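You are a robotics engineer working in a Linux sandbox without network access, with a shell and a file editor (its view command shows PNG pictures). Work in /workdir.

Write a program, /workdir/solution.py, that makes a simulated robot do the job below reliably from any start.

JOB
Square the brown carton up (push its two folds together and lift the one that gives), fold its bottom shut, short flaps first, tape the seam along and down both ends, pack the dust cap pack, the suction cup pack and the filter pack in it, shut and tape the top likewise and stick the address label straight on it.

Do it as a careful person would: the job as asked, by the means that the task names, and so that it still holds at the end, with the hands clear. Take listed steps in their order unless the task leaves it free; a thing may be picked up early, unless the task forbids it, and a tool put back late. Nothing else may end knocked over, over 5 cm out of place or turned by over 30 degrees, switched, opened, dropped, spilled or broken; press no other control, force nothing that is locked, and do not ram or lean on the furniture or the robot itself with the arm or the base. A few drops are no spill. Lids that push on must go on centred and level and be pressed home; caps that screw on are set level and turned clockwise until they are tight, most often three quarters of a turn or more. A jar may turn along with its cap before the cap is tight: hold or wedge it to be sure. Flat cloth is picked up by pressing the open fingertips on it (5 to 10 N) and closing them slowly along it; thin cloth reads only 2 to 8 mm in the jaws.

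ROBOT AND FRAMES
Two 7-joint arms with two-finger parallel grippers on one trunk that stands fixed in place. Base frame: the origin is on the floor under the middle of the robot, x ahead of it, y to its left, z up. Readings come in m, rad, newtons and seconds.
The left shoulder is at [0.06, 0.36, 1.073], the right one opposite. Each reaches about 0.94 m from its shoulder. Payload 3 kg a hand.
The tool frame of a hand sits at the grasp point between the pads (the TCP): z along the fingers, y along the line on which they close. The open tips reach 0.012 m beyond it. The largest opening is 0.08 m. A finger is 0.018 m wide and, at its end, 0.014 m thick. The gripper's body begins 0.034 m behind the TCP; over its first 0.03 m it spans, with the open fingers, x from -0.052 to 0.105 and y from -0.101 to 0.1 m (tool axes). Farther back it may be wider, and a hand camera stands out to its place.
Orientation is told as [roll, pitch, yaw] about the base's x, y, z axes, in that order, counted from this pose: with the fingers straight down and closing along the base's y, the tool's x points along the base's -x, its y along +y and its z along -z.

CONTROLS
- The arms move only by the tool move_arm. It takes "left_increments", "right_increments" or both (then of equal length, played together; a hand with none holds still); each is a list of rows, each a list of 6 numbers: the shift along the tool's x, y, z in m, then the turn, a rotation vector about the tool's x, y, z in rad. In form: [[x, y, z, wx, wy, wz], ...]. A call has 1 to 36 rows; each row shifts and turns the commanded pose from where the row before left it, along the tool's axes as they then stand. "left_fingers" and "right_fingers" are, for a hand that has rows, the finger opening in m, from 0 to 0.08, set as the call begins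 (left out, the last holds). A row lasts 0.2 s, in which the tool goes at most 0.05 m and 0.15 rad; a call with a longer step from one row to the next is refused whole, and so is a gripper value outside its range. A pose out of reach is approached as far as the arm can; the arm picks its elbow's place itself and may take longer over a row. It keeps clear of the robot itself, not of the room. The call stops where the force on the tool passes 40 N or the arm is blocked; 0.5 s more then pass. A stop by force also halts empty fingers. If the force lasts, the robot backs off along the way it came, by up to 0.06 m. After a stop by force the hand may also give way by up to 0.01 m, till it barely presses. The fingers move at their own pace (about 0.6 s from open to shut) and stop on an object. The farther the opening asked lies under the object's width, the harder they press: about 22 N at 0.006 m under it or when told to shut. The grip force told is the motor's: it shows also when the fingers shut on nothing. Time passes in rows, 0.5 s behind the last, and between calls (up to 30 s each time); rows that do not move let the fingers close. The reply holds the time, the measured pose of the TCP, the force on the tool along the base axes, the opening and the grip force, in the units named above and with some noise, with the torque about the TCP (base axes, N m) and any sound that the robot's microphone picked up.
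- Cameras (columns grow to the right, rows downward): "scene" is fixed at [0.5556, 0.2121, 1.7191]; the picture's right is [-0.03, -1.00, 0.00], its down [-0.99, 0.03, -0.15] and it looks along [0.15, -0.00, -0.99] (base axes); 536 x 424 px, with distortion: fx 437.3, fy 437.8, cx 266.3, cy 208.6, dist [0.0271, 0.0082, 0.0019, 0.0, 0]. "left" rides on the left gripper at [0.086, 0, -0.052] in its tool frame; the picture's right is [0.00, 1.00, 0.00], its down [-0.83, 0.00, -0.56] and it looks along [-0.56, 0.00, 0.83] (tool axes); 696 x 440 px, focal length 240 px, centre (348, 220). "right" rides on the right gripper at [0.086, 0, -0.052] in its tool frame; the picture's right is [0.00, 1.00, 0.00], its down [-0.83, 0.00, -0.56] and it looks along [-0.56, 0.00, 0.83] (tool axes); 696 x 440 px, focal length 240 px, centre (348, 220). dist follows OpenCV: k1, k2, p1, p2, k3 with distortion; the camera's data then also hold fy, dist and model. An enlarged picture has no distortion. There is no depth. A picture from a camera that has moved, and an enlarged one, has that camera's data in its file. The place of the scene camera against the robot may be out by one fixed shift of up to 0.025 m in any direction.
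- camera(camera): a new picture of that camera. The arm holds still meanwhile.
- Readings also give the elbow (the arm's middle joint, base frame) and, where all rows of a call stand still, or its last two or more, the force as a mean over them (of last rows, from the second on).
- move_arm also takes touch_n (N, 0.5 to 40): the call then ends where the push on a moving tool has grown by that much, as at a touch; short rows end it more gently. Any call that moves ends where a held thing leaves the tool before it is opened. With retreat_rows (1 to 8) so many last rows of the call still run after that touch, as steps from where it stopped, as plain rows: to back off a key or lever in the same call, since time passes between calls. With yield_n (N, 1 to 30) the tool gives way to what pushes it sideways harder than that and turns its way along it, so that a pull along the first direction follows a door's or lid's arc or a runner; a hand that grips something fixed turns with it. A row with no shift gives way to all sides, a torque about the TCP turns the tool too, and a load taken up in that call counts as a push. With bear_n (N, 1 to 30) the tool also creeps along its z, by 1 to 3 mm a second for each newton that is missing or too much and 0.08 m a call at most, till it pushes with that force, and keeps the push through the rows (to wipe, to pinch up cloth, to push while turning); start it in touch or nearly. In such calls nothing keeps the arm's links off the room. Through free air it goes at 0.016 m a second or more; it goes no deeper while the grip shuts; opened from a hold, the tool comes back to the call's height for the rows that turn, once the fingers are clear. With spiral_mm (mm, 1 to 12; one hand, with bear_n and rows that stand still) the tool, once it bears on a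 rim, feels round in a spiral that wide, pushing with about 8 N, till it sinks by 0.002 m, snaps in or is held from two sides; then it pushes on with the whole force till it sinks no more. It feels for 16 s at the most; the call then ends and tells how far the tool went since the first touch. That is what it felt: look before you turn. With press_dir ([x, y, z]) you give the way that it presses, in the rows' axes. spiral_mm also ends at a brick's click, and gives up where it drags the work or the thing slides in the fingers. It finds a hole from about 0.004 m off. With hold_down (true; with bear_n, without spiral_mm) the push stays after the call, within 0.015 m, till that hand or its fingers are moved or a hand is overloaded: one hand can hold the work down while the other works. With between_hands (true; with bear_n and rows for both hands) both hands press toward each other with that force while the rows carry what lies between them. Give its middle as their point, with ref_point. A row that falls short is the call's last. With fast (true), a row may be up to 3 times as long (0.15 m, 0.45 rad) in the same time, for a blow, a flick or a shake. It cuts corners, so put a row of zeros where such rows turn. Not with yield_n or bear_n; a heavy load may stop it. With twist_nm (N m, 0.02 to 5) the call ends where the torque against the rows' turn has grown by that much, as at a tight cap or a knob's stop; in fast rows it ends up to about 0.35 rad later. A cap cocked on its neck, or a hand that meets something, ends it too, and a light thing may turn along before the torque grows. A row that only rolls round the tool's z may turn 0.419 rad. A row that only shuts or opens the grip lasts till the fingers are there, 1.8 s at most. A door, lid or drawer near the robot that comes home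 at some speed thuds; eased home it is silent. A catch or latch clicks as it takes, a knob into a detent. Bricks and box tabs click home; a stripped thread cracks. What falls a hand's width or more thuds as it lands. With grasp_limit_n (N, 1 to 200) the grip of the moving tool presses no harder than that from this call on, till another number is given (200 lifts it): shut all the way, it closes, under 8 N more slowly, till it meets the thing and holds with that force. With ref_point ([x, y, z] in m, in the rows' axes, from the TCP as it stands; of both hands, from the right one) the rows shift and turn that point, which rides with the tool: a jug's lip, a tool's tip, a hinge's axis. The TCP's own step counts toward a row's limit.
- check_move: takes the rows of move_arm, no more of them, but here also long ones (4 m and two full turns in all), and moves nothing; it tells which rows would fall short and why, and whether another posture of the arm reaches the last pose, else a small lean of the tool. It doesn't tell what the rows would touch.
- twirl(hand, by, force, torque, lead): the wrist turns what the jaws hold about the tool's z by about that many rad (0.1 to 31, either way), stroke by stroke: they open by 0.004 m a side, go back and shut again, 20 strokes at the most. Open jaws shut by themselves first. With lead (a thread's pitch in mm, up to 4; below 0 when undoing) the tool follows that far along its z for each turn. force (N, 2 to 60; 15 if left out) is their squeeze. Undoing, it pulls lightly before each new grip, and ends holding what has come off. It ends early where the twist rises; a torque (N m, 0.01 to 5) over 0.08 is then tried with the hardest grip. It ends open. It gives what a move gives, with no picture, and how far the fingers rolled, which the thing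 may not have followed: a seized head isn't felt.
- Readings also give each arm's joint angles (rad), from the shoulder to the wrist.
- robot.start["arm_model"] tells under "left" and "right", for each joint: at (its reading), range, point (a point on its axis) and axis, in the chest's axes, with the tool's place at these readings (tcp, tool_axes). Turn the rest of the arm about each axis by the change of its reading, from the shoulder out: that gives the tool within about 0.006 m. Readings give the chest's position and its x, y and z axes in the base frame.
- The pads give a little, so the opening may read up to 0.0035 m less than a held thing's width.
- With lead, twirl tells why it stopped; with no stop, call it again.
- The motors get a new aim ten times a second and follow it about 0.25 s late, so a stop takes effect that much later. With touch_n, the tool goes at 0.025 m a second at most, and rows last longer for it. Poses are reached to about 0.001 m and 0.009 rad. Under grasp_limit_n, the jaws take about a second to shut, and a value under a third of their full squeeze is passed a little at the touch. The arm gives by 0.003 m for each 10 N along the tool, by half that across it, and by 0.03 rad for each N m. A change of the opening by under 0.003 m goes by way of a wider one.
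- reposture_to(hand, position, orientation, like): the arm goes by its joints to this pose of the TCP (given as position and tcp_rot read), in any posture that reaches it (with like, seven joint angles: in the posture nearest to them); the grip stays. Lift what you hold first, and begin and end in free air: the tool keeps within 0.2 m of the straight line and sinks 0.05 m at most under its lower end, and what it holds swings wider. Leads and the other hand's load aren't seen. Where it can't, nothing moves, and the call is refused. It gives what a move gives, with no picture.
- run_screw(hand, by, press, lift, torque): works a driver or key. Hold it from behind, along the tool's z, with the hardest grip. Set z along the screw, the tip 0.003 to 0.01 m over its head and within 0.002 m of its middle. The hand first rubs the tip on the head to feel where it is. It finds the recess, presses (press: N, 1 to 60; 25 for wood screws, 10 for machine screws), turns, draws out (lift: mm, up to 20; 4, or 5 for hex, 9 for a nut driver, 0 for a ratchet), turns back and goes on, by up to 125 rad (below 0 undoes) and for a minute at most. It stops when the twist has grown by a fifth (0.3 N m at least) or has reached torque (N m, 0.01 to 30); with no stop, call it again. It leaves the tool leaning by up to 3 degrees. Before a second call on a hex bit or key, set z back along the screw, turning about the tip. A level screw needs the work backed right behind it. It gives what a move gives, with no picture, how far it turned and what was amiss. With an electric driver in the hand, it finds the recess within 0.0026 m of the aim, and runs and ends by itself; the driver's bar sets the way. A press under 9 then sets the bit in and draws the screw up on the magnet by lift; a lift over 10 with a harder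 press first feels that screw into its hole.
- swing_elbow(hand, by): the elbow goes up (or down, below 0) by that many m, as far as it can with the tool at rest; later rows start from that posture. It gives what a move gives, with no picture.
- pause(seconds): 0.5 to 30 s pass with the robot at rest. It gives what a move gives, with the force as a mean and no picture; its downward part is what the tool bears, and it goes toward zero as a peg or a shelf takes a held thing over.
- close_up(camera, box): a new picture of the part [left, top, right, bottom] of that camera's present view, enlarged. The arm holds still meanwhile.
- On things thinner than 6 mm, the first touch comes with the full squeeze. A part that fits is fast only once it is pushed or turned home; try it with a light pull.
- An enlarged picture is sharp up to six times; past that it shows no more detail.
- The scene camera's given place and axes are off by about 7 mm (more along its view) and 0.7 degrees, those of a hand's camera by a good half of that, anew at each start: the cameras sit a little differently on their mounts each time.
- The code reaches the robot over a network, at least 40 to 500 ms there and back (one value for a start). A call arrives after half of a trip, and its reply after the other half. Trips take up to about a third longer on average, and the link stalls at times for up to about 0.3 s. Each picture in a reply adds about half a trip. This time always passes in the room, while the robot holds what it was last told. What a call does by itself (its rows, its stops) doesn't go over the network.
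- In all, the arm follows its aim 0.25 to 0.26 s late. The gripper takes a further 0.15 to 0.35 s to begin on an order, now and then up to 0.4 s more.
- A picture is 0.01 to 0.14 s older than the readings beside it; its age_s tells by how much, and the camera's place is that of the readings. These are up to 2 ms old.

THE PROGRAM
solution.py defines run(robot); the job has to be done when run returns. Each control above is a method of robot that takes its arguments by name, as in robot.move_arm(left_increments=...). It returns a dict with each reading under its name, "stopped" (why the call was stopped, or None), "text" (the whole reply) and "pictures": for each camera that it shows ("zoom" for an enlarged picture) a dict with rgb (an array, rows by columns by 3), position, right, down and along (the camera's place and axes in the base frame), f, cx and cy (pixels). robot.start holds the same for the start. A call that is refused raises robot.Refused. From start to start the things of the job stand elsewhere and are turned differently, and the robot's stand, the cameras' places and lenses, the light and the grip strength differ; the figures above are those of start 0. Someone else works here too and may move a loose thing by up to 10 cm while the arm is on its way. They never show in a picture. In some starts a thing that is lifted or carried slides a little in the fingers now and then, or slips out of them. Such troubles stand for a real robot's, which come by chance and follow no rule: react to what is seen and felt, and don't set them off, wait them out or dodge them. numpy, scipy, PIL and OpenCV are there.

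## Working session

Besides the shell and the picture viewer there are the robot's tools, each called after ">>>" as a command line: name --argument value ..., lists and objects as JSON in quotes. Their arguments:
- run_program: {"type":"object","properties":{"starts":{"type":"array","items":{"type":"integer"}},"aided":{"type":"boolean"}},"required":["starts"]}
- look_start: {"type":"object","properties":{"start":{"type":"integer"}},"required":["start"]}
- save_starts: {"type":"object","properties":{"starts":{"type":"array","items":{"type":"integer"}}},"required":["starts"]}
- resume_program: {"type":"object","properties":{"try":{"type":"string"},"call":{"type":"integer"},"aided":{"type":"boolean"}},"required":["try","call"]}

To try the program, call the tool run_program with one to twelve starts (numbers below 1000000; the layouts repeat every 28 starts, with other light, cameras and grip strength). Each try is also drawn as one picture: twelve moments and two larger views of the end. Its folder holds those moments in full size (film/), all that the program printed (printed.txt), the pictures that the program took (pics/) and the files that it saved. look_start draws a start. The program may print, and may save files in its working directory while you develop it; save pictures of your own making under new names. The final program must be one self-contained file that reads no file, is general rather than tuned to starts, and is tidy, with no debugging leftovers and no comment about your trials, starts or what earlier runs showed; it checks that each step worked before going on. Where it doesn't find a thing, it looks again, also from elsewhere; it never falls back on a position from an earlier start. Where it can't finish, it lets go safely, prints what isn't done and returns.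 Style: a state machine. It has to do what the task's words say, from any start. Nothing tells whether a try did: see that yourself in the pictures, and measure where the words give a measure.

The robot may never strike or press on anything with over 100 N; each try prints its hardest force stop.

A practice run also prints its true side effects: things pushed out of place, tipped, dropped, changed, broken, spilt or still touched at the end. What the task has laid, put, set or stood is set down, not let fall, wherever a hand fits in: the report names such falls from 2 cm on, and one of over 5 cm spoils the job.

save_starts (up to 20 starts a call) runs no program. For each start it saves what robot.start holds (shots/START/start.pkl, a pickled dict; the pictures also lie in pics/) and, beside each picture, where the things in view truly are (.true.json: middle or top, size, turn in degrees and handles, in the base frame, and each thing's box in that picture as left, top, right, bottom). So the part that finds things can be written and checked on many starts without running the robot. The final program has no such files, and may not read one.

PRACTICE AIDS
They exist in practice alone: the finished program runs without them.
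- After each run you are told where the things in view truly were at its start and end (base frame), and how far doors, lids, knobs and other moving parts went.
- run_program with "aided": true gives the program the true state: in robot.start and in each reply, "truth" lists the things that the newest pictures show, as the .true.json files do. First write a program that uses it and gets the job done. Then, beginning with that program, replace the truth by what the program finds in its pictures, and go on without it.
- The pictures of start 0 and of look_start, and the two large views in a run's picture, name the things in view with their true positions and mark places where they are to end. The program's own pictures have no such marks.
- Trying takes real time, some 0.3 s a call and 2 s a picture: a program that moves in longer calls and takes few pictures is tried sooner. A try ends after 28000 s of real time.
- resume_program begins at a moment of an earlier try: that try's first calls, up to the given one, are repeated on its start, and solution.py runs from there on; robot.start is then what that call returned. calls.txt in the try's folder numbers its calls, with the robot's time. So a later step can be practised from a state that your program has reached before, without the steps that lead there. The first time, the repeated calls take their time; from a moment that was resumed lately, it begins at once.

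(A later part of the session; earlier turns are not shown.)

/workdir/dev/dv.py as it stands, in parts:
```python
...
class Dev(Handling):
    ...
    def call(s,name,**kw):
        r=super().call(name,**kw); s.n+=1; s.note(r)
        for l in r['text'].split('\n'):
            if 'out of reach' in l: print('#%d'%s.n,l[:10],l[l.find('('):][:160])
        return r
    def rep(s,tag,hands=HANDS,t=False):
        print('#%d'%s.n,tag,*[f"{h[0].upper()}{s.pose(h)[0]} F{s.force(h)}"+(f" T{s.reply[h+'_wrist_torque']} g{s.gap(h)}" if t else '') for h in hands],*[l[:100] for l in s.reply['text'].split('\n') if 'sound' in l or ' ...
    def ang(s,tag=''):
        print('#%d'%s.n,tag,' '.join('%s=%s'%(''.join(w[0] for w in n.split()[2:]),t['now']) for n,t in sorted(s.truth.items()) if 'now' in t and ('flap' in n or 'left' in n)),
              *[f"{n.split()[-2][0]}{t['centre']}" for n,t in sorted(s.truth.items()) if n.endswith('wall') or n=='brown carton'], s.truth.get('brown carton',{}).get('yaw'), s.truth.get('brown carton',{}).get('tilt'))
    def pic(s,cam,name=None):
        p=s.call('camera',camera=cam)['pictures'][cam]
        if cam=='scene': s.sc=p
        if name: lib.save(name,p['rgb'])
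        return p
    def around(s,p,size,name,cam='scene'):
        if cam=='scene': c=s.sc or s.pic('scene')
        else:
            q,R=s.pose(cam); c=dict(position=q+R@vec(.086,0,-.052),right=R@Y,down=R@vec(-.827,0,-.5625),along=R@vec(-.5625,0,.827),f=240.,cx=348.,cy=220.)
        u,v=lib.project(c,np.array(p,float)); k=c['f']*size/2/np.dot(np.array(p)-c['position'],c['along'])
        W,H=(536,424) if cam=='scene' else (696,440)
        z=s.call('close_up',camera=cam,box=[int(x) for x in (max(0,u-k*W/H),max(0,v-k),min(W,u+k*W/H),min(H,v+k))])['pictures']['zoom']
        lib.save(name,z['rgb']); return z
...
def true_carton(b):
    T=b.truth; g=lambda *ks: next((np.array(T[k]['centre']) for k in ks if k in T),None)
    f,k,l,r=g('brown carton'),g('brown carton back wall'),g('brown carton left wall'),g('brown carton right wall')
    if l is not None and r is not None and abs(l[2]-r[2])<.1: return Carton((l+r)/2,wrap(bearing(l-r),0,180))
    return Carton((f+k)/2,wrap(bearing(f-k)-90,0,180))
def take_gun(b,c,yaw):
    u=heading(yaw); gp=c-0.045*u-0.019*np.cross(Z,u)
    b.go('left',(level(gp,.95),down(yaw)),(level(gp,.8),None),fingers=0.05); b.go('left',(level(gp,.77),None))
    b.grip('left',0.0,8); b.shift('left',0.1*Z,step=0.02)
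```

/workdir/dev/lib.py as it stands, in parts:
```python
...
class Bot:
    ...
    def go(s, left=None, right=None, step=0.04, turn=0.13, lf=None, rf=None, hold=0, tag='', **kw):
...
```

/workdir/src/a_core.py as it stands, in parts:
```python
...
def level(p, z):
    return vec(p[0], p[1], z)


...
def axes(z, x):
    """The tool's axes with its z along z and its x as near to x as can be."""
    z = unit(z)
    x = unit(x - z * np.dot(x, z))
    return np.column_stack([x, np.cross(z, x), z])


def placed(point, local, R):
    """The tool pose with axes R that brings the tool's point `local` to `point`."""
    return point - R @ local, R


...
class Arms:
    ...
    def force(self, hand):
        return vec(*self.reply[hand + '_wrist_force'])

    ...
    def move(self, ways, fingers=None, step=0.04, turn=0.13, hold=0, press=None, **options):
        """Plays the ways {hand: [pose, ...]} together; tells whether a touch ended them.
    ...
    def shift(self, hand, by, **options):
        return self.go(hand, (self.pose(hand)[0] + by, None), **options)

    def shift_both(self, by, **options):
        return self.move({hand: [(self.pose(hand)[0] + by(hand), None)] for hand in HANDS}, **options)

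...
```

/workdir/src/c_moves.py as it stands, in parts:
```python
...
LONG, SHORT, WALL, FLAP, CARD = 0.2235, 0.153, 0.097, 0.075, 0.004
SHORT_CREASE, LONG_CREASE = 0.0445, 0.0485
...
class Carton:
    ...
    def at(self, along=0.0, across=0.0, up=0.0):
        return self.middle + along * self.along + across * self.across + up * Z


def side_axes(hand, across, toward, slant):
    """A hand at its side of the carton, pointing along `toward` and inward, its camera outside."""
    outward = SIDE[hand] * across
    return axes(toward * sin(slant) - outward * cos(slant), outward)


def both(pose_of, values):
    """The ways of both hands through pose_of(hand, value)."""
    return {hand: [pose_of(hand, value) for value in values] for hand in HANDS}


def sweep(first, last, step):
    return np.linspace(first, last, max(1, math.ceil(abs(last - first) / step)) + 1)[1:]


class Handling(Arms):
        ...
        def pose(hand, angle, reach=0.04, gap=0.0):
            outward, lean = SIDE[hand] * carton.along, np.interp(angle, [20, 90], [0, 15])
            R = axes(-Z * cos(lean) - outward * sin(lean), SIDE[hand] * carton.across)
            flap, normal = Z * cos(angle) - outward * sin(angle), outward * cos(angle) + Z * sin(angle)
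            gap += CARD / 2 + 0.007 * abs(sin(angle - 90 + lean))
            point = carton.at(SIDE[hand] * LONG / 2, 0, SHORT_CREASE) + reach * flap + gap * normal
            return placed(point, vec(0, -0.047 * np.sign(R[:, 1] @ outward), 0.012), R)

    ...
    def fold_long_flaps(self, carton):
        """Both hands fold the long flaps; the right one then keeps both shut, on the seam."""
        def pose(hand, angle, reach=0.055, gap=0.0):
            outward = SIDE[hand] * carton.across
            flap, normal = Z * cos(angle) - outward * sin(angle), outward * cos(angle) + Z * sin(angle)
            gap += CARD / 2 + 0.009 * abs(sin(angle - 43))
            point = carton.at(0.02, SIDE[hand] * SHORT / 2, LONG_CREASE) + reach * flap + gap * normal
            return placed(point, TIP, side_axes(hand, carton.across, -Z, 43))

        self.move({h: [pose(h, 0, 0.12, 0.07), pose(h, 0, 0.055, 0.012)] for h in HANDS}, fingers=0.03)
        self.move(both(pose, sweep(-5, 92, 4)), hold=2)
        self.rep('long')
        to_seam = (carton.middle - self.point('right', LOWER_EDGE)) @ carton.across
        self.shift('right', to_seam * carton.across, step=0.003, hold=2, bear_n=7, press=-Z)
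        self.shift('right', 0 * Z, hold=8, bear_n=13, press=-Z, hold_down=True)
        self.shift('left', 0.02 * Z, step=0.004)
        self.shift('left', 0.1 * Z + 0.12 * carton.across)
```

```bash
cd /workdir; cat dev/lib.py; cat dev/kin.py; cat dev/k1.py; cat runs/031_start10/printed.txt | cut -c1-400; cat runs/031_start10/calls.txt | tail -12 | cut -c1-200
```

```text
import numpy as np, cv2, math
from scipy.spatial.transform import Rotation as Rot
np.set_printoptions(precision=4, suppress=True, linewidth=160)
R0 = np.diag([-1., 1., -1.])
X, Y, Z = np.eye(3)
A = lambda *v: np.array(v, float)
rad = math.radians
def unit(v):
    v = np.asarray(v, float); return v / np.linalg.norm(v)
def rot(axis, deg): return Rot.from_rotvec(unit(axis) * rad(deg)).as_matrix()
def from_rpy(r): return Rot.from_euler('xyz', r).as_matrix() @ R0
def to_rpy(R): return Rot.from_matrix(R @ R0).as_euler('xyz')
def frame(z, x=None, y=None):
    z = unit(z)
    if x is not None:
        x = unit(np.asarray(x, float) - z * np.dot(x, z)); y = np.cross(z, x)
    else:
        y = unit(np.asarray(y, float) - z * np.dot(y, z)); x = np.cross(y, z)
    return np.column_stack([x, y, z])
def down(yaw=0): return rot(Z, yaw) @ R0

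class Abort(Exception): pass
def dev(f):
    def run(robot):
        b = Bot(robot, False)
        try: f(b)
        except Abort: pass
        print('calls', b.n)
    return run
class Bot:
    strict = True
    def __init__(s, robot, verbose=True):
        s.r = robot; s.last = robot.start; s.v = verbose; s.n = 0
        s.cmd = {h: s.pose(h) for h in ('left', 'right')}
        s.truth = {}
        s.note(s.last)
    def note(s, r):
        for t in r.get('truth', []) or []: s.truth[t['name']] = t
    def pose(s, h): return np.array(s.last[h + '_position'], float), from_rpy(s.last[h + '_tcp_rot'])
    def force(s, h): return np.array(s.last[h + '_wrist_force'])
    def gap(s, h): return s.last[h + '_finger_gap']
    def q(s, h): return np.array(s.last[h + '_joint angles'])
    def call(s, name, **kw):
        r = getattr(s.r, name)(**kw); s.n += 1; s.note(r)
        if 'left_position' in r: s.last = r
        return r
    def show(s, tag, hands=('left', 'right')):
        r = s.last
        out = f"[{s.n}] t={r['time_s']} {tag}"
        for h in hands:
            out += f" | {h[0].upper()} p={np.array(r[h+'_position'])} F={r[h+'_wrist_force']} T={r[h+'_wrist_torque']} gap={r[h+'_finger_gap']}"
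        extra = [l[:150] for l in r['text'].split('\n') if not l.startswith(('stops so', 'stopped in', 'time_s', 'left_', 'right_', 'chest', 'left joints', 'right joints'))]
        print(out, r['stopped'] or '', ' '.join(extra))
    def rows(s, h, way, counts):
        p, R = s.cmd[h]; out = []
        for (p1, R1), n in zip(way, counts):
            w = Rot.from_matrix(R.T @ R1).as_rotvec() / n; d = (p1 - p) / n
            for _ in range(n):
                out.append([float(v) for v in np.r_[R.T @ d, w]])
                R = R @ Rot.from_rotvec(w).as_matrix()
            p, R = p1, R1
        return out
    def go(s, left=None, right=None, step=0.04, turn=0.13, lf=None, rf=None, hold=0, tag='', **kw):
        ways = {}
        for h, w in (('left', left), ('right', right)):
            if w is None: continue
            if isinstance(w, tuple): w = [w]
            p, R = s.cmd[h]; full = []
            for p1, R1 in w:
                p = p if p1 is None else np.array(p1, float); R = R if R1 is None else R1
                full.append((p, R))
            ways[h] = full
        m = max(len(w) for w in ways.values()); counts = [1] * m
        for h, w in ways.items():
            w += [w[-1]] * (m - len(w)); p, R = s.cmd[h]
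            for i, (p1, R1) in enumerate(w):
                counts[i] = max(counts[i], math.ceil(np.linalg.norm(p1 - p) / step - 1e-6), math.ceil(Rot.from_matrix(R.T @ R1).magnitude() / turn - 1e-6))
                p, R = p1, R1
        rows = {h: s.rows(h, w, counts) + [[0.] * 6] * hold for h, w in ways.items()}
        N = sum(counts) + hold
        for i in range(0, N, 36):
            a = {h + '_increments': rows[h][i:i + 36] for h in rows}
            if i == 0:
                if lf is not None: a['left_fingers'] = lf
                if rf is not None: a['right_fingers'] = rf
            r = s.call('move_arm', **a, **kw)
            if r['stopped']: break
        for h, w in ways.items():
            p, R = s.pose(h)
            off = np.linalg.norm(p - w[-1][0]); offr = Rot.from_matrix(R.T @ w[-1][1]).magnitude()
            if r['stopped'] or 'bear_n' in kw or 'yield_n' in kw or off > 0.012 or offr > 0.08:
                s.cmd[h] = (p, R)
                if s.v and not r['stopped']: print('   off', h, p - w[-1][0], round(offr, 3))
            else: s.cmd[h] = w[-1]
        if s.v: s.show(tag, list(ways))
        if s.strict and ((r['stopped'] and not ('touch_n' in kw and 'limit' not in r['stopped'])) or 'out of reach' in r['text']):
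            s.show('ABORT ' + tag); s.pic('scene', 'zz'); raise Abort()
        return r
    def one(s, h, way, f=None, **kw):
        return s.go(**{h: way, h[0] + 'f': f}, **kw)
    def by(s, h, d, f=None, **kw):
        return s.one(h, (s.cmd[h][0] + np.array(d, float), None), f, **kw)
    def grip(s, h, f, n=5, **kw):
        return s.one(h, (None, None), f, hold=n - 1, **kw)
    def posture(s, h, p, R, like=None):
        kw = {} if like is None else dict(like=[float(v) for v in like])
        r = s.call('reposture_to', hand=h, position=[float(v) for v in p], orientation=[float(v) for v in to_rpy(R)], **kw)
        s.cmd[h] = s.pose(h)
        if s.v: s.show('posture', [h]); print('    q', s.q(h))
        return r
    def pic(s, cam, name=None):
        p = s.call('camera', camera=cam)['pictures'][cam]
        if name: cv2.imwrite(name + '.png', p['rgb'][:, :, ::-1])
        return p
    def zoom(s, cam, box, name=None):
        p = s.call('close_up', camera=cam, box=[int(v) for v in box])['pictures']['zoom']
        if name: cv2.imwrite(name + '.png', p['rgb'][:, :, ::-1])
        return p
    def around(s, p, size, name=None, cam='scene'):
        c = s.r.start['pictures'].get('scene') if cam == 'scene' else None
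        if c is None: c = s.scene if cam == 'scene' else s.handcam(cam)
        u, v = project(c, np.array(p, float)); k = c['f'] * size / 2 / np.dot(np.array(p) - c['position'], c['along'])
        W, H = (536, 424) if cam == 'scene' else (696, 440)
        return s.zoom(cam, [max(0, u - k * W / H), max(0, v - k), min(W, u + k * W / H), min(H, v + k)], name)
    def handcam(s, h):
        p, R = s.pose(h)
        return dict(position=p + R @ A(.086, 0, -.052), right=R @ Y, down=R @ A(-.827, 0, -.5625), along=R @ A(-.5625, 0, .827), f=240., cx=348., cy=220.)
    def parts(s, key='carton'):
        o = []
        for n, t in s.truth.items():
            if key in n:
                o.append(n.replace('brown carton', '').strip() + ':' + (str(t['now']) if 'now' in t else f"{t.get('centre', t.get('top'))} yaw {t.get('yaw')} tilt {t.get('tilt')}"))
        print('   TRUTH', '; '.join(sorted(o)))

def project(c, P):
    d = np.asarray(P, float) - c['position']
    z = d @ c['along']; x = d @ c['right'] / z; y = d @ c['down'] / z
    if 'dist' in c:
        k1, k2, p1, p2, k3 = c['dist']; r2 = x * x + y * y; g = 1 + r2 * (k1 + r2 * (k2 + r2 * k3))
        x, y = x * g + 2 * p1 * x * y + p2 * (r2 + 2 * x * x), y * g + p1 * (r2 + 2 * y * y) + 2 * p2 * x * y
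    return np.stack([c['f'] * x + c['cx'], c.get('fy', c['f']) * y + c['cy']], -1)
def look_pose(target, dist, direction, up):
    """TCP pose whose hand camera looks along direction at target; the picture's down is -up."""
    a = unit(direction); d = unit(-np.asarray(up, float) + a * np.dot(up, a)); r = np.cross(d, a)
    C = np.column_stack([r, d, a]); T = np.column_stack([Y, unit([-.827, 0, -.5625]), unit([-.5625, 0, .827])])
    R = C @ T.T
    return np.asarray(target, float) - a * dist - R @ A(.086, 0, -.052), R

def ortho(c, origin, ex, ey, size, res=0.0005):
    """The picture redrawn on the plane through origin; columns along ex, rows along ey, origin in the middle."""
    n, m = int(size[0] / res), int(size[1] / res)
    u, v = np.meshgrid((np.arange(n) - n / 2 + .5) * res, (np.arange(m) - m / 2 + .5) * res)
    P = np.asarray(origin, float) + u[..., None] * np.asarray(ex, float) + v[..., None] * np.asarray(ey, float)
    uv = project(c, P).astype(np.float32)
    uv[(P - c['position']) @ c['along'] < 0.01] = -10
    return cv2.remap(c['rgb'], uv[..., 0], uv[..., 1], cv2.INTER_CUBIC)
def grid(im, res, step=0.01, big=5):
    im = im.copy(); m, n = im.shape[:2]; k = step / res
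    for i in range(-60, 61):
        col = (255, 255, 0) if i == 0 else (0, 255, 255) if i % big == 0 else (120, 120, 120)
        o = im.copy()
        cv2.line(o, (int(n / 2 + i * k), 0), (int(n / 2 + i * k), m), col, 1); cv2.line(o, (0, int(m / 2 + i * k)), (n, int(m / 2 + i * k)), col, 1)
        im = cv2.addWeighted(o, .5, im, .5, 0)
    return im
def save(name, im): cv2.imwrite(name + '.png', np.ascontiguousarray(im[:, :, ::-1]))
def load(path):
    import json
    c = {k: np.array(v) if isinstance(v, list) else v for k, v in json.load(open(path + '.json')).items()}
    c['rgb'] = cv2.imread(path + '.png')[:, :, ::-1].copy(); return c
def wrap(a, mid=0, period=360): return (a - mid + period / 2) % period - period / 2 + mid
def movepack(b, name, to, yaw=0):
    t = b.truth[name]; c = np.array(t['centre']); y = wrap(t['yaw'], 45, 180); z = 0.74 + t['size'][2] - 0.016
    b.go(right=[([c[0], c[1], 0.86], down(y)), ([c[0], c[1], z], None)], rf=0.08)
    b.grip('right', 0.0)
    b.go(right=[([c[0], c[1], 0.86], None), ([to[0], to[1], 0.86], down(yaw)), ([to[0], to[1], z + 0.001], None)])
    b.grip('right', 0.08, 3); b.by('right', [0, 0, 0.1])
def ang(b): return ' '.join('%s=%s' % (''.join(w[0] for w in n.split()[2:]), t['now']) for n, t in sorted(b.truth.items()) if 'now' in t and ('flap' in n or 'left' in n))
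import numpy as np, pickle
from lib import *
def rodr(a, t):
    c, s = math.cos(t), math.sin(t); x, y, z = a; C = 1 - c
    return np.array([[c+x*x*C, x*y*C-z*s, x*z*C+y*s],[y*x*C+z*s, c+y*y*C, y*z*C-x*s],[z*x*C-y*s, z*y*C+x*s, c+z*z*C]])
class Kin:
    def __init__(s, start, h):
        m = start['arm_model'][h]; s.at = np.array(m['at']); s.lo, s.hi = np.array(m['range']).T
        o = np.array(start['chest position']); s.pts = np.array(m['point']) + o
        s.ax = np.array([unit(a) for a in m['axis']]); s.tcp = np.array(m['tcp']) + o
        U, _, V = np.linalg.svd(np.array(m['tool_axes']).T); s.R = U @ V
    def fk(s, q):
        R = np.eye(3); t = np.zeros(3); P = []; Ax = []
        for i in range(7):
            p = R @ s.pts[i] + t; a = R @ s.ax[i]; P.append(p); Ax.append(a)
            Q = rodr(a, q[i] - s.at[i]); R = Q @ R; t = Q @ (t - p) + p
        return R @ s.tcp + t, R @ s.R, np.array(P), np.array(Ax)
    def ik(s, p, R, q, n=80, center=0.0):
        q = np.array(q, float)
        for it in range(n):
            p0, R1, P, Ax = s.fk(q)
            e = np.r_[p - p0, 0.3 * cv2.Rodrigues(R @ R1.T)[0].ravel()]
            if np.linalg.norm(e) < 3e-4 and (not center or it > n // 2): break
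            J = np.vstack([np.cross(Ax, p0 - P).T, 0.3 * Ax.T])
            free = np.ones(7)
            for _ in range(2):
                Jf = J * free; Ji = Jf.T @ np.linalg.inv(Jf @ Jf.T + 1e-4 * np.eye(6)); dq = Ji @ e
                if center and it < n // 2:
                    g = -center * ((2 * q - s.lo - s.hi) / (s.hi - s.lo)) ** 5; dq += (np.eye(7) - Ji @ Jf) @ (g * free)
                hit = ((q + dq < s.lo) & (q <= s.lo + 1e-6)) | ((q + dq > s.hi) & (q >= s.hi - 1e-6))
                if not hit.any(): break
                free[hit] = 0
            dq *= min(1, 0.3 / max(1e-9, abs(dq).max()))
            q = np.clip(q + dq, s.lo, s.hi)
        return q, np.linalg.norm(e)
    def margin(s, q): return min((q - s.lo).min(), (s.hi - q).min())
    def solve(s, p, R, tries=25, seed=0):
        rng = np.random.default_rng(seed); out = []
        for k in range(tries):
            q0 = s.at.copy() if k == 0 else np.clip(s.at + rng.normal(size=7) * [.6, .5, .7, .5, 1.2, .7, 1.5], s.lo, s.hi)
            q, e = s.ik(np.array(p, float), R, q0, center=0.5)
            if e < 1e-3:
                P = s.fk(q)[2]
                if P[3, 2] > 0.9: out.append((s.margin(q), q, P[3], P[4]))
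        return sorted(out, key=lambda o: -o[0])
def arms():
    st = pickle.load(open('/workdir/shots/0/start.pkl', 'rb'))
    return {h: Kin(st, h) for h in ('left', 'right')}
if __name__ == '__main__':
    K = arms()
    for h in K: print(K[h].fk(K[h].at)[:2])
    st = pickle.load(open('/workdir/shots/2/start.pkl', 'rb'))
    for h in K: print(K[h].fk(np.array(st[h + '_joint angles']))[:2], st[h + '_position'])
    for p, R in [([0.65,0.33,1.05],frame([1,0,-0.1],x=[0,0,1])), ([0.72,0.33,1.05],rot(Y,-35)@R0), ([0.72,0.66,0.88],down(0)), ([0.75,0.55,0.87],down(60))]:
        print(K['left'].solve(p, R)[:1])
import sys; sys.path.insert(0,'/workdir/dev')
from dv import *
import kin
K=kin.arms()['left']; print(K.lo,K.hi)
def G(C,psi,s,z,lean,gam):
    n=heading(psi); a=np.cross(Z,n); R=rot(a,lean)@axes(-a,Z)
    p,R=placed(level(C+s*n,z),vec(-0.1866,-0.038,0),R)
    return p,R@rot(Y,-gam)
for psi in (0,15,30):
  for gam in (0,15):
    for z,L in ((0.775,58),(0.85,58),(0.85,45)):
        p,R=G(vec(.635,.19,0),psi,.126,z,L,gam)
        r=[x for x in K.solve(p,R,tries=12) if x[1][6]<0 or True][:1]
        print(psi,gam,z,L,R[:,2],[(round(x[0],2),x[1].round(2),x[2].round(2),x[3].round(2)) for x in r])
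#8 down 0.001 L[0.6472 0.2746 0.8653] F[0.3 7.  0.2] R[0.6456 0.0876 0.8647] F[-1.2 -7.1  2.4]
#11  bbf=-0.0 btf=0.2 fbf=0.0 ftf=0.0 lbf=0.0 ltf=0.0 lw=90.5 rbf=0.4 b[0.644, 0.258, 0.864] b[0.644, 0.104, 0.864] l[0.756, 0.18, 0.864] r[0.532, 0.182, 0.864] 180.0 90
#18 down -0.001 L[0.5844 0.2434 0.8641] F[-3.4  5.1  1.9] R[0.6861 0.0862 0.8648] F[ 4.1 -5.   3.3]
#21  bbf=-0.0 btf=0.1 fbf=0.0 ftf=0.0 lbf=0.0 ltf=0.0 lw=89.9 rbf=0.4 rtf=1.1 b[0.593, 0.23, 0.864] b[0.675, 0.1, 0.864] l[0.729, 0.225, 0.864] r[0.54, 0.105, 0.864] -148.0 90
#26  bbf=-0.0 btf=1.0 fbf=0.0 ftf=-0.0 lbf=74.1 ltf=0.0 lw=89.7 rbf=81.4 rtf=1.1 b[0.598, 0.235, 0.864] b[0.678, 0.104, 0.864] l[0.733, 0.228, 0.864] r[0.543, 0.111, 0.864] -148.0 90
#27 right hand (row 7: the arm is stretched; short by 0.009 m and 0.035 rad)
TROUBLE a pose was out of reach ['right hand out of reach, approached as far as the arm can: row 7 (row 7: the arm is stretched; short by 0.009 m and 0.035 rad)']
#27 at L[0.5658 0.3147 1.0392] F[-0.8 -0.4 -0.7] T[0.04, 0.01, -0.01] g0.0301 R[0.7317 0.039  1.039 ] F[ 0.7  0.1 -1.1] T[0.06, 0.02, 0.06] g0.0299
#27  bbf=-0.0 btf=1.0 fbf=0.0 ftf=-0.0 lbf=74.1 ltf=0.0 lw=89.7 rbf=81.4 rtf=1.1 b[0.598, 0.235, 0.864] b[0.678, 0.104, 0.864] l[0.733, 0.228, 0.864] r[0.543, 0.111, 0.864] -148.0 90
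calls 28
59 161.1 s move_arm
60 163.0 s move_arm
61 164.5 s move_arm
62 165.6 s move_arm
63 165.8 s camera
64 170.2 s move_arm
65 178.2 s move_arm
66 181.5 s move_arm
67 182.8 s move_arm
68 183.0 s camera
69 185.5 s move_arm
70 185.7 s camera
```

View /workdir/start0/pics/000_scene.png

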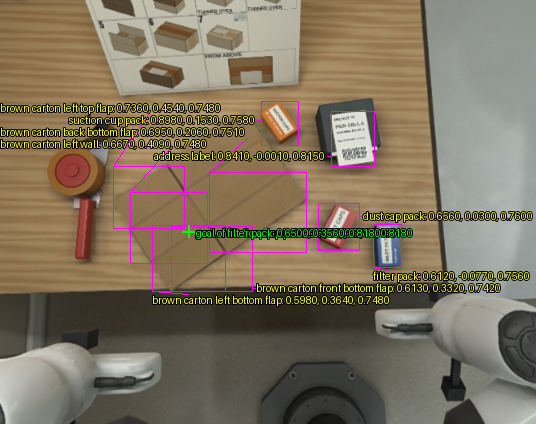

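```bash
cd /workdir; python3 - <<'E'
import re
s=open('src/c_moves.py').read()
s=s.replace("self.move({h: [pose(h, 0, 0.12, 0.07), pose(h, 0, 0.055, 0.012)] for h in HANDS}, fingers=0.03)","self.move({h: [pose(h, 0, 0.115, 0.025), pose(h, 0, 0.055, 0.012)] for h in HANDS}, fingers=0.03)")
s=s.replace("point = carton.at(0.02, SIDE[hand] * SHORT / 2, LONG_CREASE)","point = carton.at(0.0, SIDE[hand] * SHORT / 2, LONG_CREASE)")
open('src/c_moves.py','w').write(s)
E
cat > solution.py <<'E'
import sys; sys.path.insert(0,'/workdir/dev')
from dv import *
@dev
def run(b):
    b.pic('scene'); C=true_carton(b); print(C.middle,C.yaw)
    b.fold_long_flaps(C); b.pic('scene'); b.ang(); b.rep('held')
    take_gun(b,vec(0.723,0.649,0.769),-2)
    b.around(C.middle,0.5,'a1'); b.rep('gun'); print(b.reply['right_joint angles'],b.reply['right_elbow'])
E
```

```text
(no output)
```

>>> resume_program --try "031_start10" --call 68 --aided true

```text
start 10: the program ran to its end; ended at 188 s after 4 calls; force stops 1, the hardest at 48 N; side effects: spares carton back bottom is still touched; spares carton front bottom is still touched; picture: runs/032_start10/film.png
truly, at the start (base frame, m): dust cap pack middle [0.645, 0.002, 0.76], turned -34.0 degrees; brown carton inside top [0.602, 0.356, 0.818], turned -89.0 degrees; suction cup pack middle [0.82, -0.082, 0.758], turned 80.0 degrees; filter pack middle [0.662, -0.128, 0.756], turned 153.0 degrees; address label middle [0.866, 0.04, 0.815], turned -85.0 degrees; brown carton left bottom flap middle [0.561, 0.391, 0.748], turned to 0.0 degrees (shut 90.0, open 0.0); brown carton left wall middle [0.644, 0.392, 0.748], turned to 2.0 degrees (shut 90.0, open 0.0); brown carton front bottom flap middle [0.558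, 0.356, 0.742], turned to 0.0 degrees (shut 90.0, open 0.0); brown carton left top flap middle [0.726, 0.393, 0.748], turned to 0.0 degrees (shut 90.0, open 0.0); brown carton front top flap middle [0.73, 0.358, 0.742], turned to 0.0 degrees (shut 90.0, open 0.0); brown carton back bottom flap middle [0.56, 0.206, 0.751], turned to 0.0 degrees (shut 90.0, open 0.0); brown carton back wall middle [0.646, 0.207, 0.751], turned to 178.0 degrees (shut 90.0, open 0.0); brown carton right bottom flap middle [0.564, 0.171, 0.744], turned to -0.0 degrees (shut 90.0, open 0.0); brown carton right wall middle [0.647, 0.172, 0.744], turned to 2.0 degrees (shut 90.0, open 0.0); brown carton back top flap middle [0.732, 0.208, 0.751], turned to 0.0 degrees (shut 90.0, open 0.0); brown carton right top flap middle [0.729, 0.173, 0.744], turned to -0.0 degrees (shut 90.0, open 0.0)
truly, at the end (base frame, m): brown carton middle [0.603, 0.232, 0.864], turned -149.0 degrees; dust cap pack middle [0.58, -0.169, 0.76], turned 90.0 degrees; brown carton inside top [0.643, 0.166, 0.906], turned -149.0 degrees; filter pack middle [0.662, -0.128, 0.756], turned 153.0 degrees; address label middle [0.866, 0.04, 0.815], turned -85.0 degrees; brown carton back bottom flap middle [0.679, 0.106, 0.95], turned to 9.3 degrees (shut 90.0, open 0.0); brown carton front bottom flap middle [0.607, 0.227, 0.95], turned to 9.4 degrees (shut 90.0, open 0.0); brown carton back wall middle [0.682, 0.1, 0.864], turned to 90.1 degrees (shut 90.0, open 0.0); brown carton left bottom flap middle [0.707, 0.205, 0.919], turned to 73.3 degrees (shut 90.0, open 0.0); brown carton right bottom flap middle [0.579, 0.128, 0.914], turned to 81.6 degrees (shut 90.0, open 0.0); brown carton right wall middle [0.547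, 0.109, 0.864], turned to 89.9 degrees (shut 90.0, open 0.0); brown carton left wall middle [0.739, 0.223, 0.864], turned to 89.9 degrees (shut 90.0, open 0.0); brown carton back top flap middle [0.682, 0.101, 0.778], turned to 1.4 degrees (shut 90.0, open 0.0); brown carton front top flap middle [0.603, 0.233, 0.778], turned to -0.8 degrees (shut 90.0, open 0.0); brown carton right top flap middle [0.547, 0.109, 0.782], turned to 1.1 degrees (shut 90.0, open 0.0); brown carton left top flap middle [0.739, 0.223, 0.782], turned to 0.0 degrees (shut 90.0, open 0.0)
truly, parts that move: brown carton left bottom flap turns from 90 (shut) to 0 (open) degrees: 0 at the start, 0 to 135.2 on the way, 73.3 at the end; brown carton left wall turns from 90 (shut) to 0 (open) degrees: 2 at the start, 2 to 93.2 on the way, 89.9 at the end; brown carton front bottom flap turns from 90 (shut) to 0 (open) degrees: 0 at the start, 0 to 9.4 on the way, 9.4 at the end; brown carton left top flap turns from 90 (shut) to 0 (open) degrees: 0 at the start, 0 to 0 on the way, 0 at the end; brown carton front top flap turns from 90 (shut) to 0 (open) degrees: 0 at the start, -0.9 to 0.4 on the way, -0.8 at the end; brown carton back bottom flap turns from 90 (shut) to 0 (open) degrees: 0 at the start, 0 to 9.3 on the way, 9.3 at the end; brown carton back wall turns from 90 (shut) to 0 (open) degrees: 178 at the start, 86.8 to 178 on the way, 90.1 at the end; brown carton right bottom flap turns from 90 (shut) to 0 (open) degrees: -0 at the start, -0 to 147.9 on the way, 81.6 at the end
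[0.639  0.1695 0.864 ] 31.411870810116028
TROUBLE stopped in row 10 (left hand): the force on the tool passed its limit at 48 N (the readings are from after the stop); the commanded pose is now the measured one []
#3 at L[0.6    0.2383 0.9744] F[-2.1  3.3  0. ] T[-0.06, -0.03, -0.1] g0.0299 R[0.6853 0.0936 0.9739] F[ 2.5 -2.4 -0.7] T[0.05, 0.01, 0.02] g0.0301
#3  bbf=8.9 btf=1.4 fbf=9.2 ftf=-0.9 lbf=73.3 ltf=0.0 lw=89.9 rbf=81.6 rtf=1.1 b[0.603, 0.232, 0.864] b[0.682, 0.1, 0.864] l[0.739, 0.223, 0.864] -149.0 90
calls 4
```

```bash
cd /workdir; cat > solution.py <<'E'
import sys; sys.path.insert(0,'/workdir/dev')
from dv import *
@dev
def run(b):
    b.pic('scene'); carton=true_carton(b); print(carton.middle,carton.yaw); self=b
    def pose(hand, angle, reach=0.04, gap=0.0):
        outward, lean = SIDE[hand] * carton.along, np.interp(angle, [20, 90], [0, 15])
        R = axes(-Z * cos(lean) - outward * sin(lean), SIDE[hand] * carton.across)
        flap, normal = Z * cos(angle) - outward * sin(angle), outward * cos(angle) + Z * sin(angle)
        gap += CARD / 2 + 0.007 * abs(sin(angle - 90 + lean))
        point = carton.at(SIDE[hand] * LONG / 2, 0, SHORT_CREASE) + reach * flap + gap * normal
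        return placed(point, vec(0, -0.047 * np.sign(R[:, 1] @ outward), 0.012), R)
    self.move({h: [(level(self.pose(h)[0], carton.middle[2] + 0.19), None), pose(h, 0, 0.14, 0.014), pose(h, 0, 0.045, 0.014)] for h in HANDS}, fingers=0.08)
    def A(tag): 
        b.pic('scene'); print(tag,b.reply['time_s'],b.truth['brown carton left bottom flap']['now'],b.truth['brown carton right bottom flap']['now'],b.force('left'),b.force('right'),true_carton(b).middle)
    a0=-5
    for a in (30,60,90,120):
        self.move(both(pose, sweep(a0, a, 5)), hold=5); a0=a; A(a)
    for n in (1,2,4):
        for i in range(n):
            b.call('pause',seconds=30); A('held')
        self.move(both(pose, sweep(120, 55, 6)),hold=4); A('free')
        if n<4: self.move(both(pose, sweep(55, 120, 6)))
    b.call('pause',seconds=30); A('later')
E
```

```text
(no output)
```

>>> resume_program --try "031_start10" --call 62 --aided true

```text
start 10: the program ran to its end; ended at 450 s after 34 calls; force stops 0; side effects: none; picture: runs/033_start10/film.png
truly, at the start (base frame, m): dust cap pack middle [0.645, 0.002, 0.76], turned -34.0 degrees; brown carton inside top [0.602, 0.356, 0.818], turned -89.0 degrees; suction cup pack middle [0.82, -0.082, 0.758], turned 80.0 degrees; filter pack middle [0.662, -0.128, 0.756], turned 153.0 degrees; address label middle [0.866, 0.04, 0.815], turned -85.0 degrees; brown carton left bottom flap middle [0.561, 0.391, 0.748], turned to 0.0 degrees (shut 90.0, open 0.0); brown carton left wall middle [0.644, 0.392, 0.748], turned to 2.0 degrees (shut 90.0, open 0.0); brown carton front bottom flap middle [0.558, 0.356, 0.742], turned to 0.0 degrees (shut 90.0, open 0.0); brown carton left top flap middle [0.726, 0.393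, 0.748], turned to 0.0 degrees (shut 90.0, open 0.0); brown carton front top flap middle [0.73, 0.358, 0.742], turned to 0.0 degrees (shut 90.0, open 0.0); brown carton back bottom flap middle [0.56, 0.206, 0.751], turned to 0.0 degrees (shut 90.0, open 0.0); brown carton back wall middle [0.646, 0.207, 0.751], turned to 178.0 degrees (shut 90.0, open 0.0); brown carton right bottom flap middle [0.564, 0.171, 0.744], turned to -0.0 degrees (shut 90.0, open 0.0); brown carton right wall middle [0.647, 0.172, 0.744], turned to 2.0 degrees (shut 90.0, open 0.0); brown carton back top flap middle [0.732, 0.208, 0.751], turned to 0.0 degrees (shut 90.0, open 0.0); brown carton right top flap middle [0.729, 0.173, 0.744], turned to -0.0 degrees (shut 90.0, open 0.0)
truly, at the end (base frame, m): brown carton middle [0.592, 0.23, 0.864], turned -148.0 degrees; dust cap pack middle [0.58, -0.169, 0.76], turned 90.0 degrees; brown carton inside top [0.633, 0.165, 0.906], turned -148.0 degrees; suction cup pack middle [0.82, -0.082, 0.758], turned 80.0 degrees; filter pack middle [0.662, -0.128, 0.756], turned 153.0 degrees; address label middle [0.866, 0.04, 0.815], turned -85.0 degrees; brown carton right bottom flap middle [0.567, 0.123, 0.922], turned to 69.2 degrees (shut 90.0, open 0.0); brown carton left bottom flap middle [0.695, 0.205, 0.919], turned to 73.9 degrees (shut 90.0, open 0.0); brown carton right wall middle [0.537, 0.105, 0.864], turned to 88.9 degrees (shut 90.0, open 0.0); brown carton left wall middle [0.726, 0.224, 0.864], turned to 88.9 degrees (shut 90.0, open 0.0); brown carton back bottom flap middle [0.671, 0.098, 0.95], turned to -0.0 degrees (shut 90.0, open 0.0); brown carton front bottom flap middle [0.592, 0.23, 0.95], turned to 0.0 degrees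 (shut 90.0, open 0.0); brown carton right top flap middle [0.537, 0.105, 0.782], turned to 0.9 degrees (shut 90.0, open 0.0); brown carton left top flap middle [0.726, 0.224, 0.782], turned to 0.0 degrees (shut 90.0, open 0.0); brown carton back wall middle [0.671, 0.098, 0.864], turned to 91.1 degrees (shut 90.0, open 0.0); brown carton back top flap middle [0.671, 0.099, 0.778], turned to 1.2 degrees (shut 90.0, open 0.0)
truly, parts that move: brown carton left bottom flap turns from 90 (shut) to 0 (open) degrees: 0 at the start, 0 to 122.8 on the way, 73.9 at the end; brown carton left wall turns from 90 (shut) to 0 (open) degrees: 2 at the start, 2 to 93.2 on the way, 88.9 at the end; brown carton front bottom flap turns from 90 (shut) to 0 (open) degrees: 0 at the start, 0 to 0 on the way, 0 at the end; brown carton left top flap turns from 90 (shut) to 0 (open) degrees: 0 at the start, 0 to 0 on the way, 0 at the end; brown carton front top flap turns from 90 (shut) to 0 (open) degrees: 0 at the start, -0.2 to 0.9 on the way, 0.4 at the end; brown carton back bottom flap turns from 90 (shut) to 0 (open) degrees: 0 at the start, 0 to 0 on the way, -0 at the end; brown carton back wall turns from 90 (shut) to 0 (open) degrees: 178 at the start, 86.8 to 178 on the way, 91.1 at the end; brown carton right bottom flap turns from 90 (shut) to 0 (open) degrees: -0 at the start, -0 to 115.4 on the way, 69.2 at the end
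[0.6345 0.165  0.864 ] 32.41230661835121
30 172.9 26.4 29.0 [ 5.8  3.4 -0.8] [-6.2 -3.8 -0.3] [0.6315 0.166  0.865 ]
60 176.2 54.8 59.7 [4.3 3.2 2.1] [-3.8 -1.8  1.2] [0.631 0.164 0.864]
90 179.4 82.9 85.6 [3.8 2.9 5.2] [-1.1 -1.   4.8] [0.6305 0.163  0.864 ]
120 182.7 122.6 114.6 [-0.9 -1.5  3.8] [ 1.2 -0.5  4.6] [0.63   0.1635 0.864 ]
held 213.7 122.8 115.4 [-0.8 -0.5  3.5] [0.5 0.3 4.1] [0.63  0.164 0.864]
free 217.8 73.9 69.2 [-0.7 -0.3  0.2] [ 0.2  0.4 -0.1] [0.63   0.1635 0.864 ]
held 251.8 119.2 112.1 [-0.5 -0.3  4.1] [0.6 0.  3.4] [0.631  0.1635 0.864 ]
held 282.8 119.3 112.1 [-0.3  0.3  3.3] [1.  0.1 3.2] [0.631  0.1635 0.864 ]
free 286.9 73.9 69.2 [0.8 0.6 0.9] [-0.6 -0.2  0.3] [0.6305 0.164  0.864 ]
held 320.9 120.1 114.6 [0.5 1.2 3.5] [1.  0.5 3.4] [0.6305 0.164  0.864 ]
held 352.1 120.1 114.6 [-0.7  1.1  4.7] [1.3 1.  2.9] [0.6305 0.164  0.864 ]
held 383.1 120.1 114.6 [-0.7  0.3  3.8] [0.3 0.4 3.6] [0.6305 0.164  0.864 ]
held 414.2 120.1 114.6 [-0.7  0.7  4.2] [ 1.1 -0.1  3.8] [0.6305 0.1635 0.864 ]
free 418.3 73.9 69.2 [ 0.2 -0.1 -0.1] [0.1 0.2 0.3] [0.6315 0.1645 0.864 ]
later 449.3 73.9 69.2 [-0.7 -0.9 -0.4] [ 0.8 -0.2 -0.6] [0.6315 0.1645 0.864 ]
calls 34
```

```bash
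cd /workdir; cat > solution.py <<'E'
import sys; sys.path.insert(0,'/workdir/dev')
from dv import *
@dev
def run(b):
    b.pic('scene'); carton=true_carton(b); print(carton.middle,carton.yaw); self=b
    def pose(hand, angle, reach=0.055, gap=0.0):
        outward = SIDE[hand] * carton.across
        flap, normal = Z * cos(angle) - outward * sin(angle), outward * cos(angle) + Z * sin(angle)
        gap += CARD / 2 + 0.009 * abs(sin(angle - 43))
        point = carton.at(0.0, SIDE[hand] * SHORT / 2, LONG_CREASE) + reach * flap + gap * normal
        return placed(point, TIP, side_axes(hand, carton.across, -Z, 43))
    def holder(h):
        return placed(carton.at(0,0.05,SHORT_CREASE+0.002+h),LOWER_EDGE*vec(-1,1,1),side_axes('left',carton.across,-Z,102))
    def A(tag):
        b.pic('scene'); b.rep(tag); b.ang()
    self.shift_both(lambda h:0.12*Z)
    self.go('right',pose('right',0,0.115,0.025),pose('right',0,0.055,0.012),fingers=0.03)
    self.go('left',holder(0.13),holder(0.045),fingers=0.08)
    for h in (0.02,0.008,0.001):
        self.go('left',holder(h),step=0.003,hold=3); A(h)
    b.around(carton.at(up=0.08),0.35,'a1'); b.pic('right','a2')
    a0=-5
    for a in (15,25,35):
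        self.go('right',*[pose('right',x) for x in sweep(a0,a,4)],hold=3); a0=a; A(a)
    self.go('left',holder(0.12),step=0.01); A('left')
    self.go('left',pose('left',0,0.115,0.025),pose('left',0,0.055,0.012),fingers=0.03)
    self.go('left',*[pose('left',x) for x in sweep(-5,35,4)],hold=3); A('both')
    self.move(both(pose, sweep(35, 92, 4)), hold=2); A('shut')
    to_seam = (carton.middle - self.point('right', LOWER_EDGE)) @ carton.across
    self.shift('right', to_seam * carton.across, step=0.003, hold=2, bear_n=7, press=-Z)
    self.shift('right', 0 * Z, hold=8, bear_n=13, press=-Z, hold_down=True)
    self.shift('left', 0.02 * Z, step=0.004)
    self.shift('left', 0.1 * Z + 0.12 * carton.across); A('held')
    take_gun(b,vec(0.723,0.649,0.769),-2)
E
```

```text
(no output)
```

>>> resume_program --try "033_start10" --call 96 --aided true

```text
start 10: the program ran to its end; ended at 478 s after 22 calls; force stops 1, the hardest at 40 N; side effects: none; picture: runs/034_start10/film.png
truly, at the start (base frame, m): dust cap pack middle [0.645, 0.002, 0.76], turned -34.0 degrees; brown carton inside top [0.602, 0.356, 0.818], turned -89.0 degrees; suction cup pack middle [0.82, -0.082, 0.758], turned 80.0 degrees; filter pack middle [0.662, -0.128, 0.756], turned 153.0 degrees; address label middle [0.866, 0.04, 0.815], turned -85.0 degrees; brown carton left bottom flap middle [0.561, 0.391, 0.748], turned to 0.0 degrees (shut 90.0, open 0.0); brown carton left wall middle [0.644, 0.392, 0.748], turned to 2.0 degrees (shut 90.0, open 0.0); brown carton front bottom flap middle [0.558, 0.356, 0.742], turned to 0.0 degrees (shut 90.0, open 0.0); brown carton left top flap middle [0.726, 0.393, 0.748], turned to 0.0 degrees (shut 90.0, open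 0.0); brown carton front top flap middle [0.73, 0.358, 0.742], turned to 0.0 degrees (shut 90.0, open 0.0); brown carton back bottom flap middle [0.56, 0.206, 0.751], turned to 0.0 degrees (shut 90.0, open 0.0); brown carton back wall middle [0.646, 0.207, 0.751], turned to 178.0 degrees (shut 90.0, open 0.0); brown carton right bottom flap middle [0.564, 0.171, 0.744], turned to -0.0 degrees (shut 90.0, open 0.0); brown carton right wall middle [0.647, 0.172, 0.744], turned to 2.0 degrees (shut 90.0, open 0.0); brown carton back top flap middle [0.732, 0.208, 0.751], turned to 0.0 degrees (shut 90.0, open 0.0); brown carton right top flap middle [0.729, 0.173, 0.744], turned to -0.0 degrees (shut 90.0, open 0.0)
truly, at the end (base frame, m): brown carton middle [0.568, 0.27, 0.864], turned -148.0 degrees; dust cap pack middle [0.58, -0.169, 0.76], turned 90.0 degrees; brown carton inside top [0.609, 0.205, 0.906], turned -148.0 degrees; address label middle [0.866, 0.04, 0.815], turned -85.0 degrees; brown carton back bottom flap middle [0.644, 0.137, 0.95], turned to 1.4 degrees (shut 90.0, open 0.0); brown carton front bottom flap middle [0.569, 0.269, 0.95], turned to 0.9 degrees (shut 90.0, open 0.0); brown carton back wall middle [0.644, 0.137, 0.864], turned to 92.1 degrees (shut 90.0, open 0.0); brown carton left bottom flap middle [0.67, 0.244, 0.92], turned to 72.0 degrees (shut 90.0, open 0.0); brown carton right bottom flap middle [0.542, 0.162, 0.922], turned to 69.6 degrees (shut 90.0, open 0.0); brown carton left wall middle [0.702, 0.262, 0.864], turned to 87.9 degrees (shut 90.0, open 0.0); brown carton right wall middle [0.511, 0.144, 0.864], turned to 87.9 degrees (shut 90.0, open 0.0); brown carton back top flap middle [0.645, 0.136, 0.778], turned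 to -0.4 degrees (shut 90.0, open 0.0); brown carton front top flap middle [0.569, 0.269, 0.778], turned to 1.8 degrees (shut 90.0, open 0.0); brown carton left top flap middle [0.702, 0.262, 0.782], turned to 0.0 degrees (shut 90.0, open 0.0); brown carton right top flap middle [0.512, 0.145, 0.782], turned to 0.9 degrees (shut 90.0, open 0.0); label feeder middle [0.892, 0.042, 0.777], turned -85.0 degrees
truly, parts that move: brown carton left bottom flap turns from 90 (shut) to 0 (open) degrees: 0 at the start, 0 to 120 on the way, 72 at the end; brown carton left wall turns from 90 (shut) to 0 (open) degrees: 2 at the start, 2 to 90.1 on the way, 87.9 at the end; brown carton front bottom flap turns from 90 (shut) to 0 (open) degrees: 0 at the start, 0 to 0.9 on the way, 0.9 at the end; brown carton left top flap turns from 90 (shut) to 0 (open) degrees: 0 at the start, 0 to 0 on the way, 0 at the end; brown carton front top flap turns from 90 (shut) to 0 (open) degrees: 0 at the start, 0 to 4.6 on the way, 1.8 at the end; brown carton back bottom flap turns from 90 (shut) to 0 (open) degrees: 0 at the start, 0 to 7.6 on the way, 1.4 at the end; brown carton back wall turns from 90 (shut) to 0 (open) degrees: 178 at the start, 89.9 to 178 on the way, 92.1 at the end; brown carton right bottom flap turns from 90 (shut) to 0 (open) degrees: -0 at the start, -0 to 116.3 on the way, 69.6 at the end
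[0.631  0.1645 0.864 ] 31.624324259715365
#6 0.02 L[0.6038 0.2121 0.9451] F[-0.4 -0.1  0.2] R[0.6872 0.0739 0.9754] F[ 0.4  0.4 -0.2]
#6  bbf=-0.0 btf=0.9 fbf=0.0 ftf=0.7 lbf=73.4 ltf=0.0 lw=88.8 rbf=73.4 rtf=0.9 b[0.591, 0.23, 0.864] b[0.67, 0.098, 0.864] l[0.726, 0.223, 0.864] r[0.536, 0.105, 0.864] -148.0 90
#8 0.008 L[0.6008 0.2118 0.9323] F[-0.5 -0.4  1.1] R[0.6871 0.0739 0.9754] F[ 0.5  0.2 -1. ]
#8  bbf=-0.0 btf=0.9 fbf=0.0 ftf=0.7 lbf=83.2 ltf=0.0 lw=88.5 rbf=83.5 rtf=0.9 b[0.589, 0.23, 0.864] b[0.668, 0.098, 0.864] l[0.723, 0.224, 0.864] r[0.534, 0.104, 0.864] -148.0 90
#10 0.001 L[0.6024 0.213  0.9245] F[0.5 1.6 0.7] R[0.6871 0.0739 0.9754] F[-0.1 -0.4  0.3]
#10  bbf=-0.0 btf=0.9 fbf=0.0 ftf=0.7 lbf=89.0 ltf=0.0 lw=88.5 rbf=88.9 rtf=0.9 b[0.59, 0.231, 0.864] b[0.669, 0.099, 0.864] l[0.724, 0.224, 0.864] r[0.535, 0.105, 0.864] -148.0 90
#14 15 L[0.6023 0.2132 0.925 ] F[-0.2  0.5  2.7] R[0.6719 0.0983 0.9764] F[ 1.9 -2.   2.1]
#14  bbf=6.8 btf=0.9 fbf=0.0 ftf=3.8 lbf=89.0 ltf=0.0 lw=88.6 rbf=89.0 rtf=0.9 b[0.587, 0.237, 0.864] b[0.665, 0.104, 0.865] l[0.721, 0.229, 0.864] r[0.531, 0.111, 0.864] -148.0 90
#16 25 L[0.6022 0.2131 0.925 ] F[-0.9  0.9  1.4] R[0.6664 0.1084 0.9718] F[ 1.5 -3.2  2.5]
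#16  bbf=7.6 btf=0.1 fbf=0.0 ftf=4.6 lbf=89.0 ltf=0.0 lw=88.3 rbf=88.9 rtf=0.9 b[0.581, 0.247, 0.864] b[0.659, 0.114, 0.864] l[0.715, 0.239, 0.864] r[0.525, 0.121, 0.864] -148.0 90
#18 35 L[0.6022 0.2131 0.9249] F[-0.7  1.1  2.1] R[0.6601 0.1164 0.9674] F[ 1.2 -2.3  3. ]
#18  bbf=7.1 btf=-0.5 fbf=0.0 ftf=3.8 lbf=89.1 ltf=0.0 lw=87.4 rbf=88.9 rtf=0.9 b[0.576, 0.257, 0.864] b[0.652, 0.123, 0.864] l[0.709, 0.249, 0.864] r[0.519, 0.131, 0.864] -148.0 90
#20 left L[0.6006 0.2128 1.0434] F[-0.7 -0.6  0.1] R[0.6601 0.1175 0.9671] F[-0.6 -0.2  0.8]
#20  bbf=1.5 btf=-0.5 fbf=0.0 ftf=2.1 lbf=72.1 ltf=0.0 lw=87.8 rbf=69.8 rtf=0.9 b[0.572, 0.262, 0.864] b[0.648, 0.129, 0.864] l[0.706, 0.254, 0.864] r[0.515, 0.137, 0.864] -148.0 90
TROUBLE stopped in row 10 (left hand): the force on the tool passed its limit at 40 N (the readings are from after the stop); the commanded pose is now the measured one []
#21 at L[0.5775 0.2593 0.9919] F[ 0.4 -0.2  0.4] T[0.0, 0.0, 0.01] g0.0298 R[0.6597 0.118  0.9674] F[-0.1  0.1 -1.1] T[0.02, -0.01, 0.01] g0.0301
#21  bbf=1.4 btf=-0.4 fbf=0.9 ftf=1.8 lbf=72.0 ltf=0.0 lw=87.9 rbf=69.6 rtf=0.9 b[0.568, 0.27, 0.864] b[0.644, 0.137, 0.864] l[0.702, 0.262, 0.864] r[0.511, 0.144, 0.864] -148.0 90
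calls 22
```

```bash
cd /workdir; cat > solution.py <<'E'
import sys; sys.path.insert(0,'/workdir/dev')
from dv import *
@dev
def run(b):
    b.pic('scene'); carton=true_carton(b); print(carton.middle,carton.yaw); self=b
    def pose(hand, angle, reach=0.055, gap=0.0):
        outward = SIDE[hand] * carton.across
        flap, normal = Z * cos(angle) - outward * sin(angle), outward * cos(angle) + Z * sin(angle)
        gap += CARD / 2 + 0.009 * abs(sin(angle - 43))
        point = carton.at(0.0, SIDE[hand] * SHORT / 2, LONG_CREASE) + reach * flap + gap * normal
        return placed(point, TIP, side_axes(hand, carton.across, -Z, 43))
    def holder(h):
        return placed(carton.at(0,0.05,SHORT_CREASE+0.002+h),LOWER_EDGE*vec(-1,1,1),side_axes('left',carton.across,-Z,102))
    def A(tag):
        b.pic('scene'); T=b.truth; c=true_carton(b); r=b.point('right',TIP)-carton.middle
        print('#%d'%b.n,tag,'tip',vec(r@carton.across,r[2]),'F',*[vec(b.force(h)@carton.across,b.force(h)[2]).round(1) for h in HANDS],[T['brown carton %s flap'%k]['now'] for k in ('back bottom','front bottom','left bottom','right bottom','back top','front top')],round((c.middle-carton.middle)@carton.across,4))
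    R=side_axes('right',carton.across,-Z,50)
    edge=lambda a,gap=0: placed(carton.at(0,-SHORT/2-CARD/2-gap+FLAP*sin(a),LONG_CREASE+FLAP*cos(a)),TIP,R)
    self.go('right',edge(0,0.02)); self.go('right',edge(0,-0.002),step=0.003); A('at')
    self.shift('right',0*Z,hold=5,bear_n=10,press=-Z); A('bear')
    a0=0
    for a in (10,20,30):
        p=self.pose('right')[0]
        self.go('right',*[(p+edge(x)[0]-edge(a0)[0],None) for x in sweep(a0,a,2)],bear_n=10,press=-Z*cos(a)-carton.across*sin(a)); a0=a; A(a)
    self.go('left',holder(0.12),step=0.01); A('left')
    self.go('left',pose('left',0,0.115,0.035),pose('left',0,0.055,0.015),fingers=0.03)
    self.go('left',*[pose('left',x) for x in sweep(-5,30,4)],hold=3); A('both')
    self.go('right',pose('right',30,0.07),pose('right',30),step=0.004); A('slid')
    self.move(both(pose, sweep(30, 92, 4)), hold=2); A('shut')
    to_seam = (carton.middle - self.point('right', LOWER_EDGE)) @ carton.across
    self.shift('right', to_seam * carton.across, step=0.003, hold=2, bear_n=7, press=-Z)
    self.shift('right', 0 * Z, hold=8, bear_n=13, press=-Z, hold_down=True)
    self.shift('left', 0.02 * Z, step=0.004)
    self.shift('left', 0.1 * Z + 0.12 * carton.across); A('held')
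    take_gun(b,vec(0.723,0.649,0.769),-2)
E
```

```text
(no output)
```

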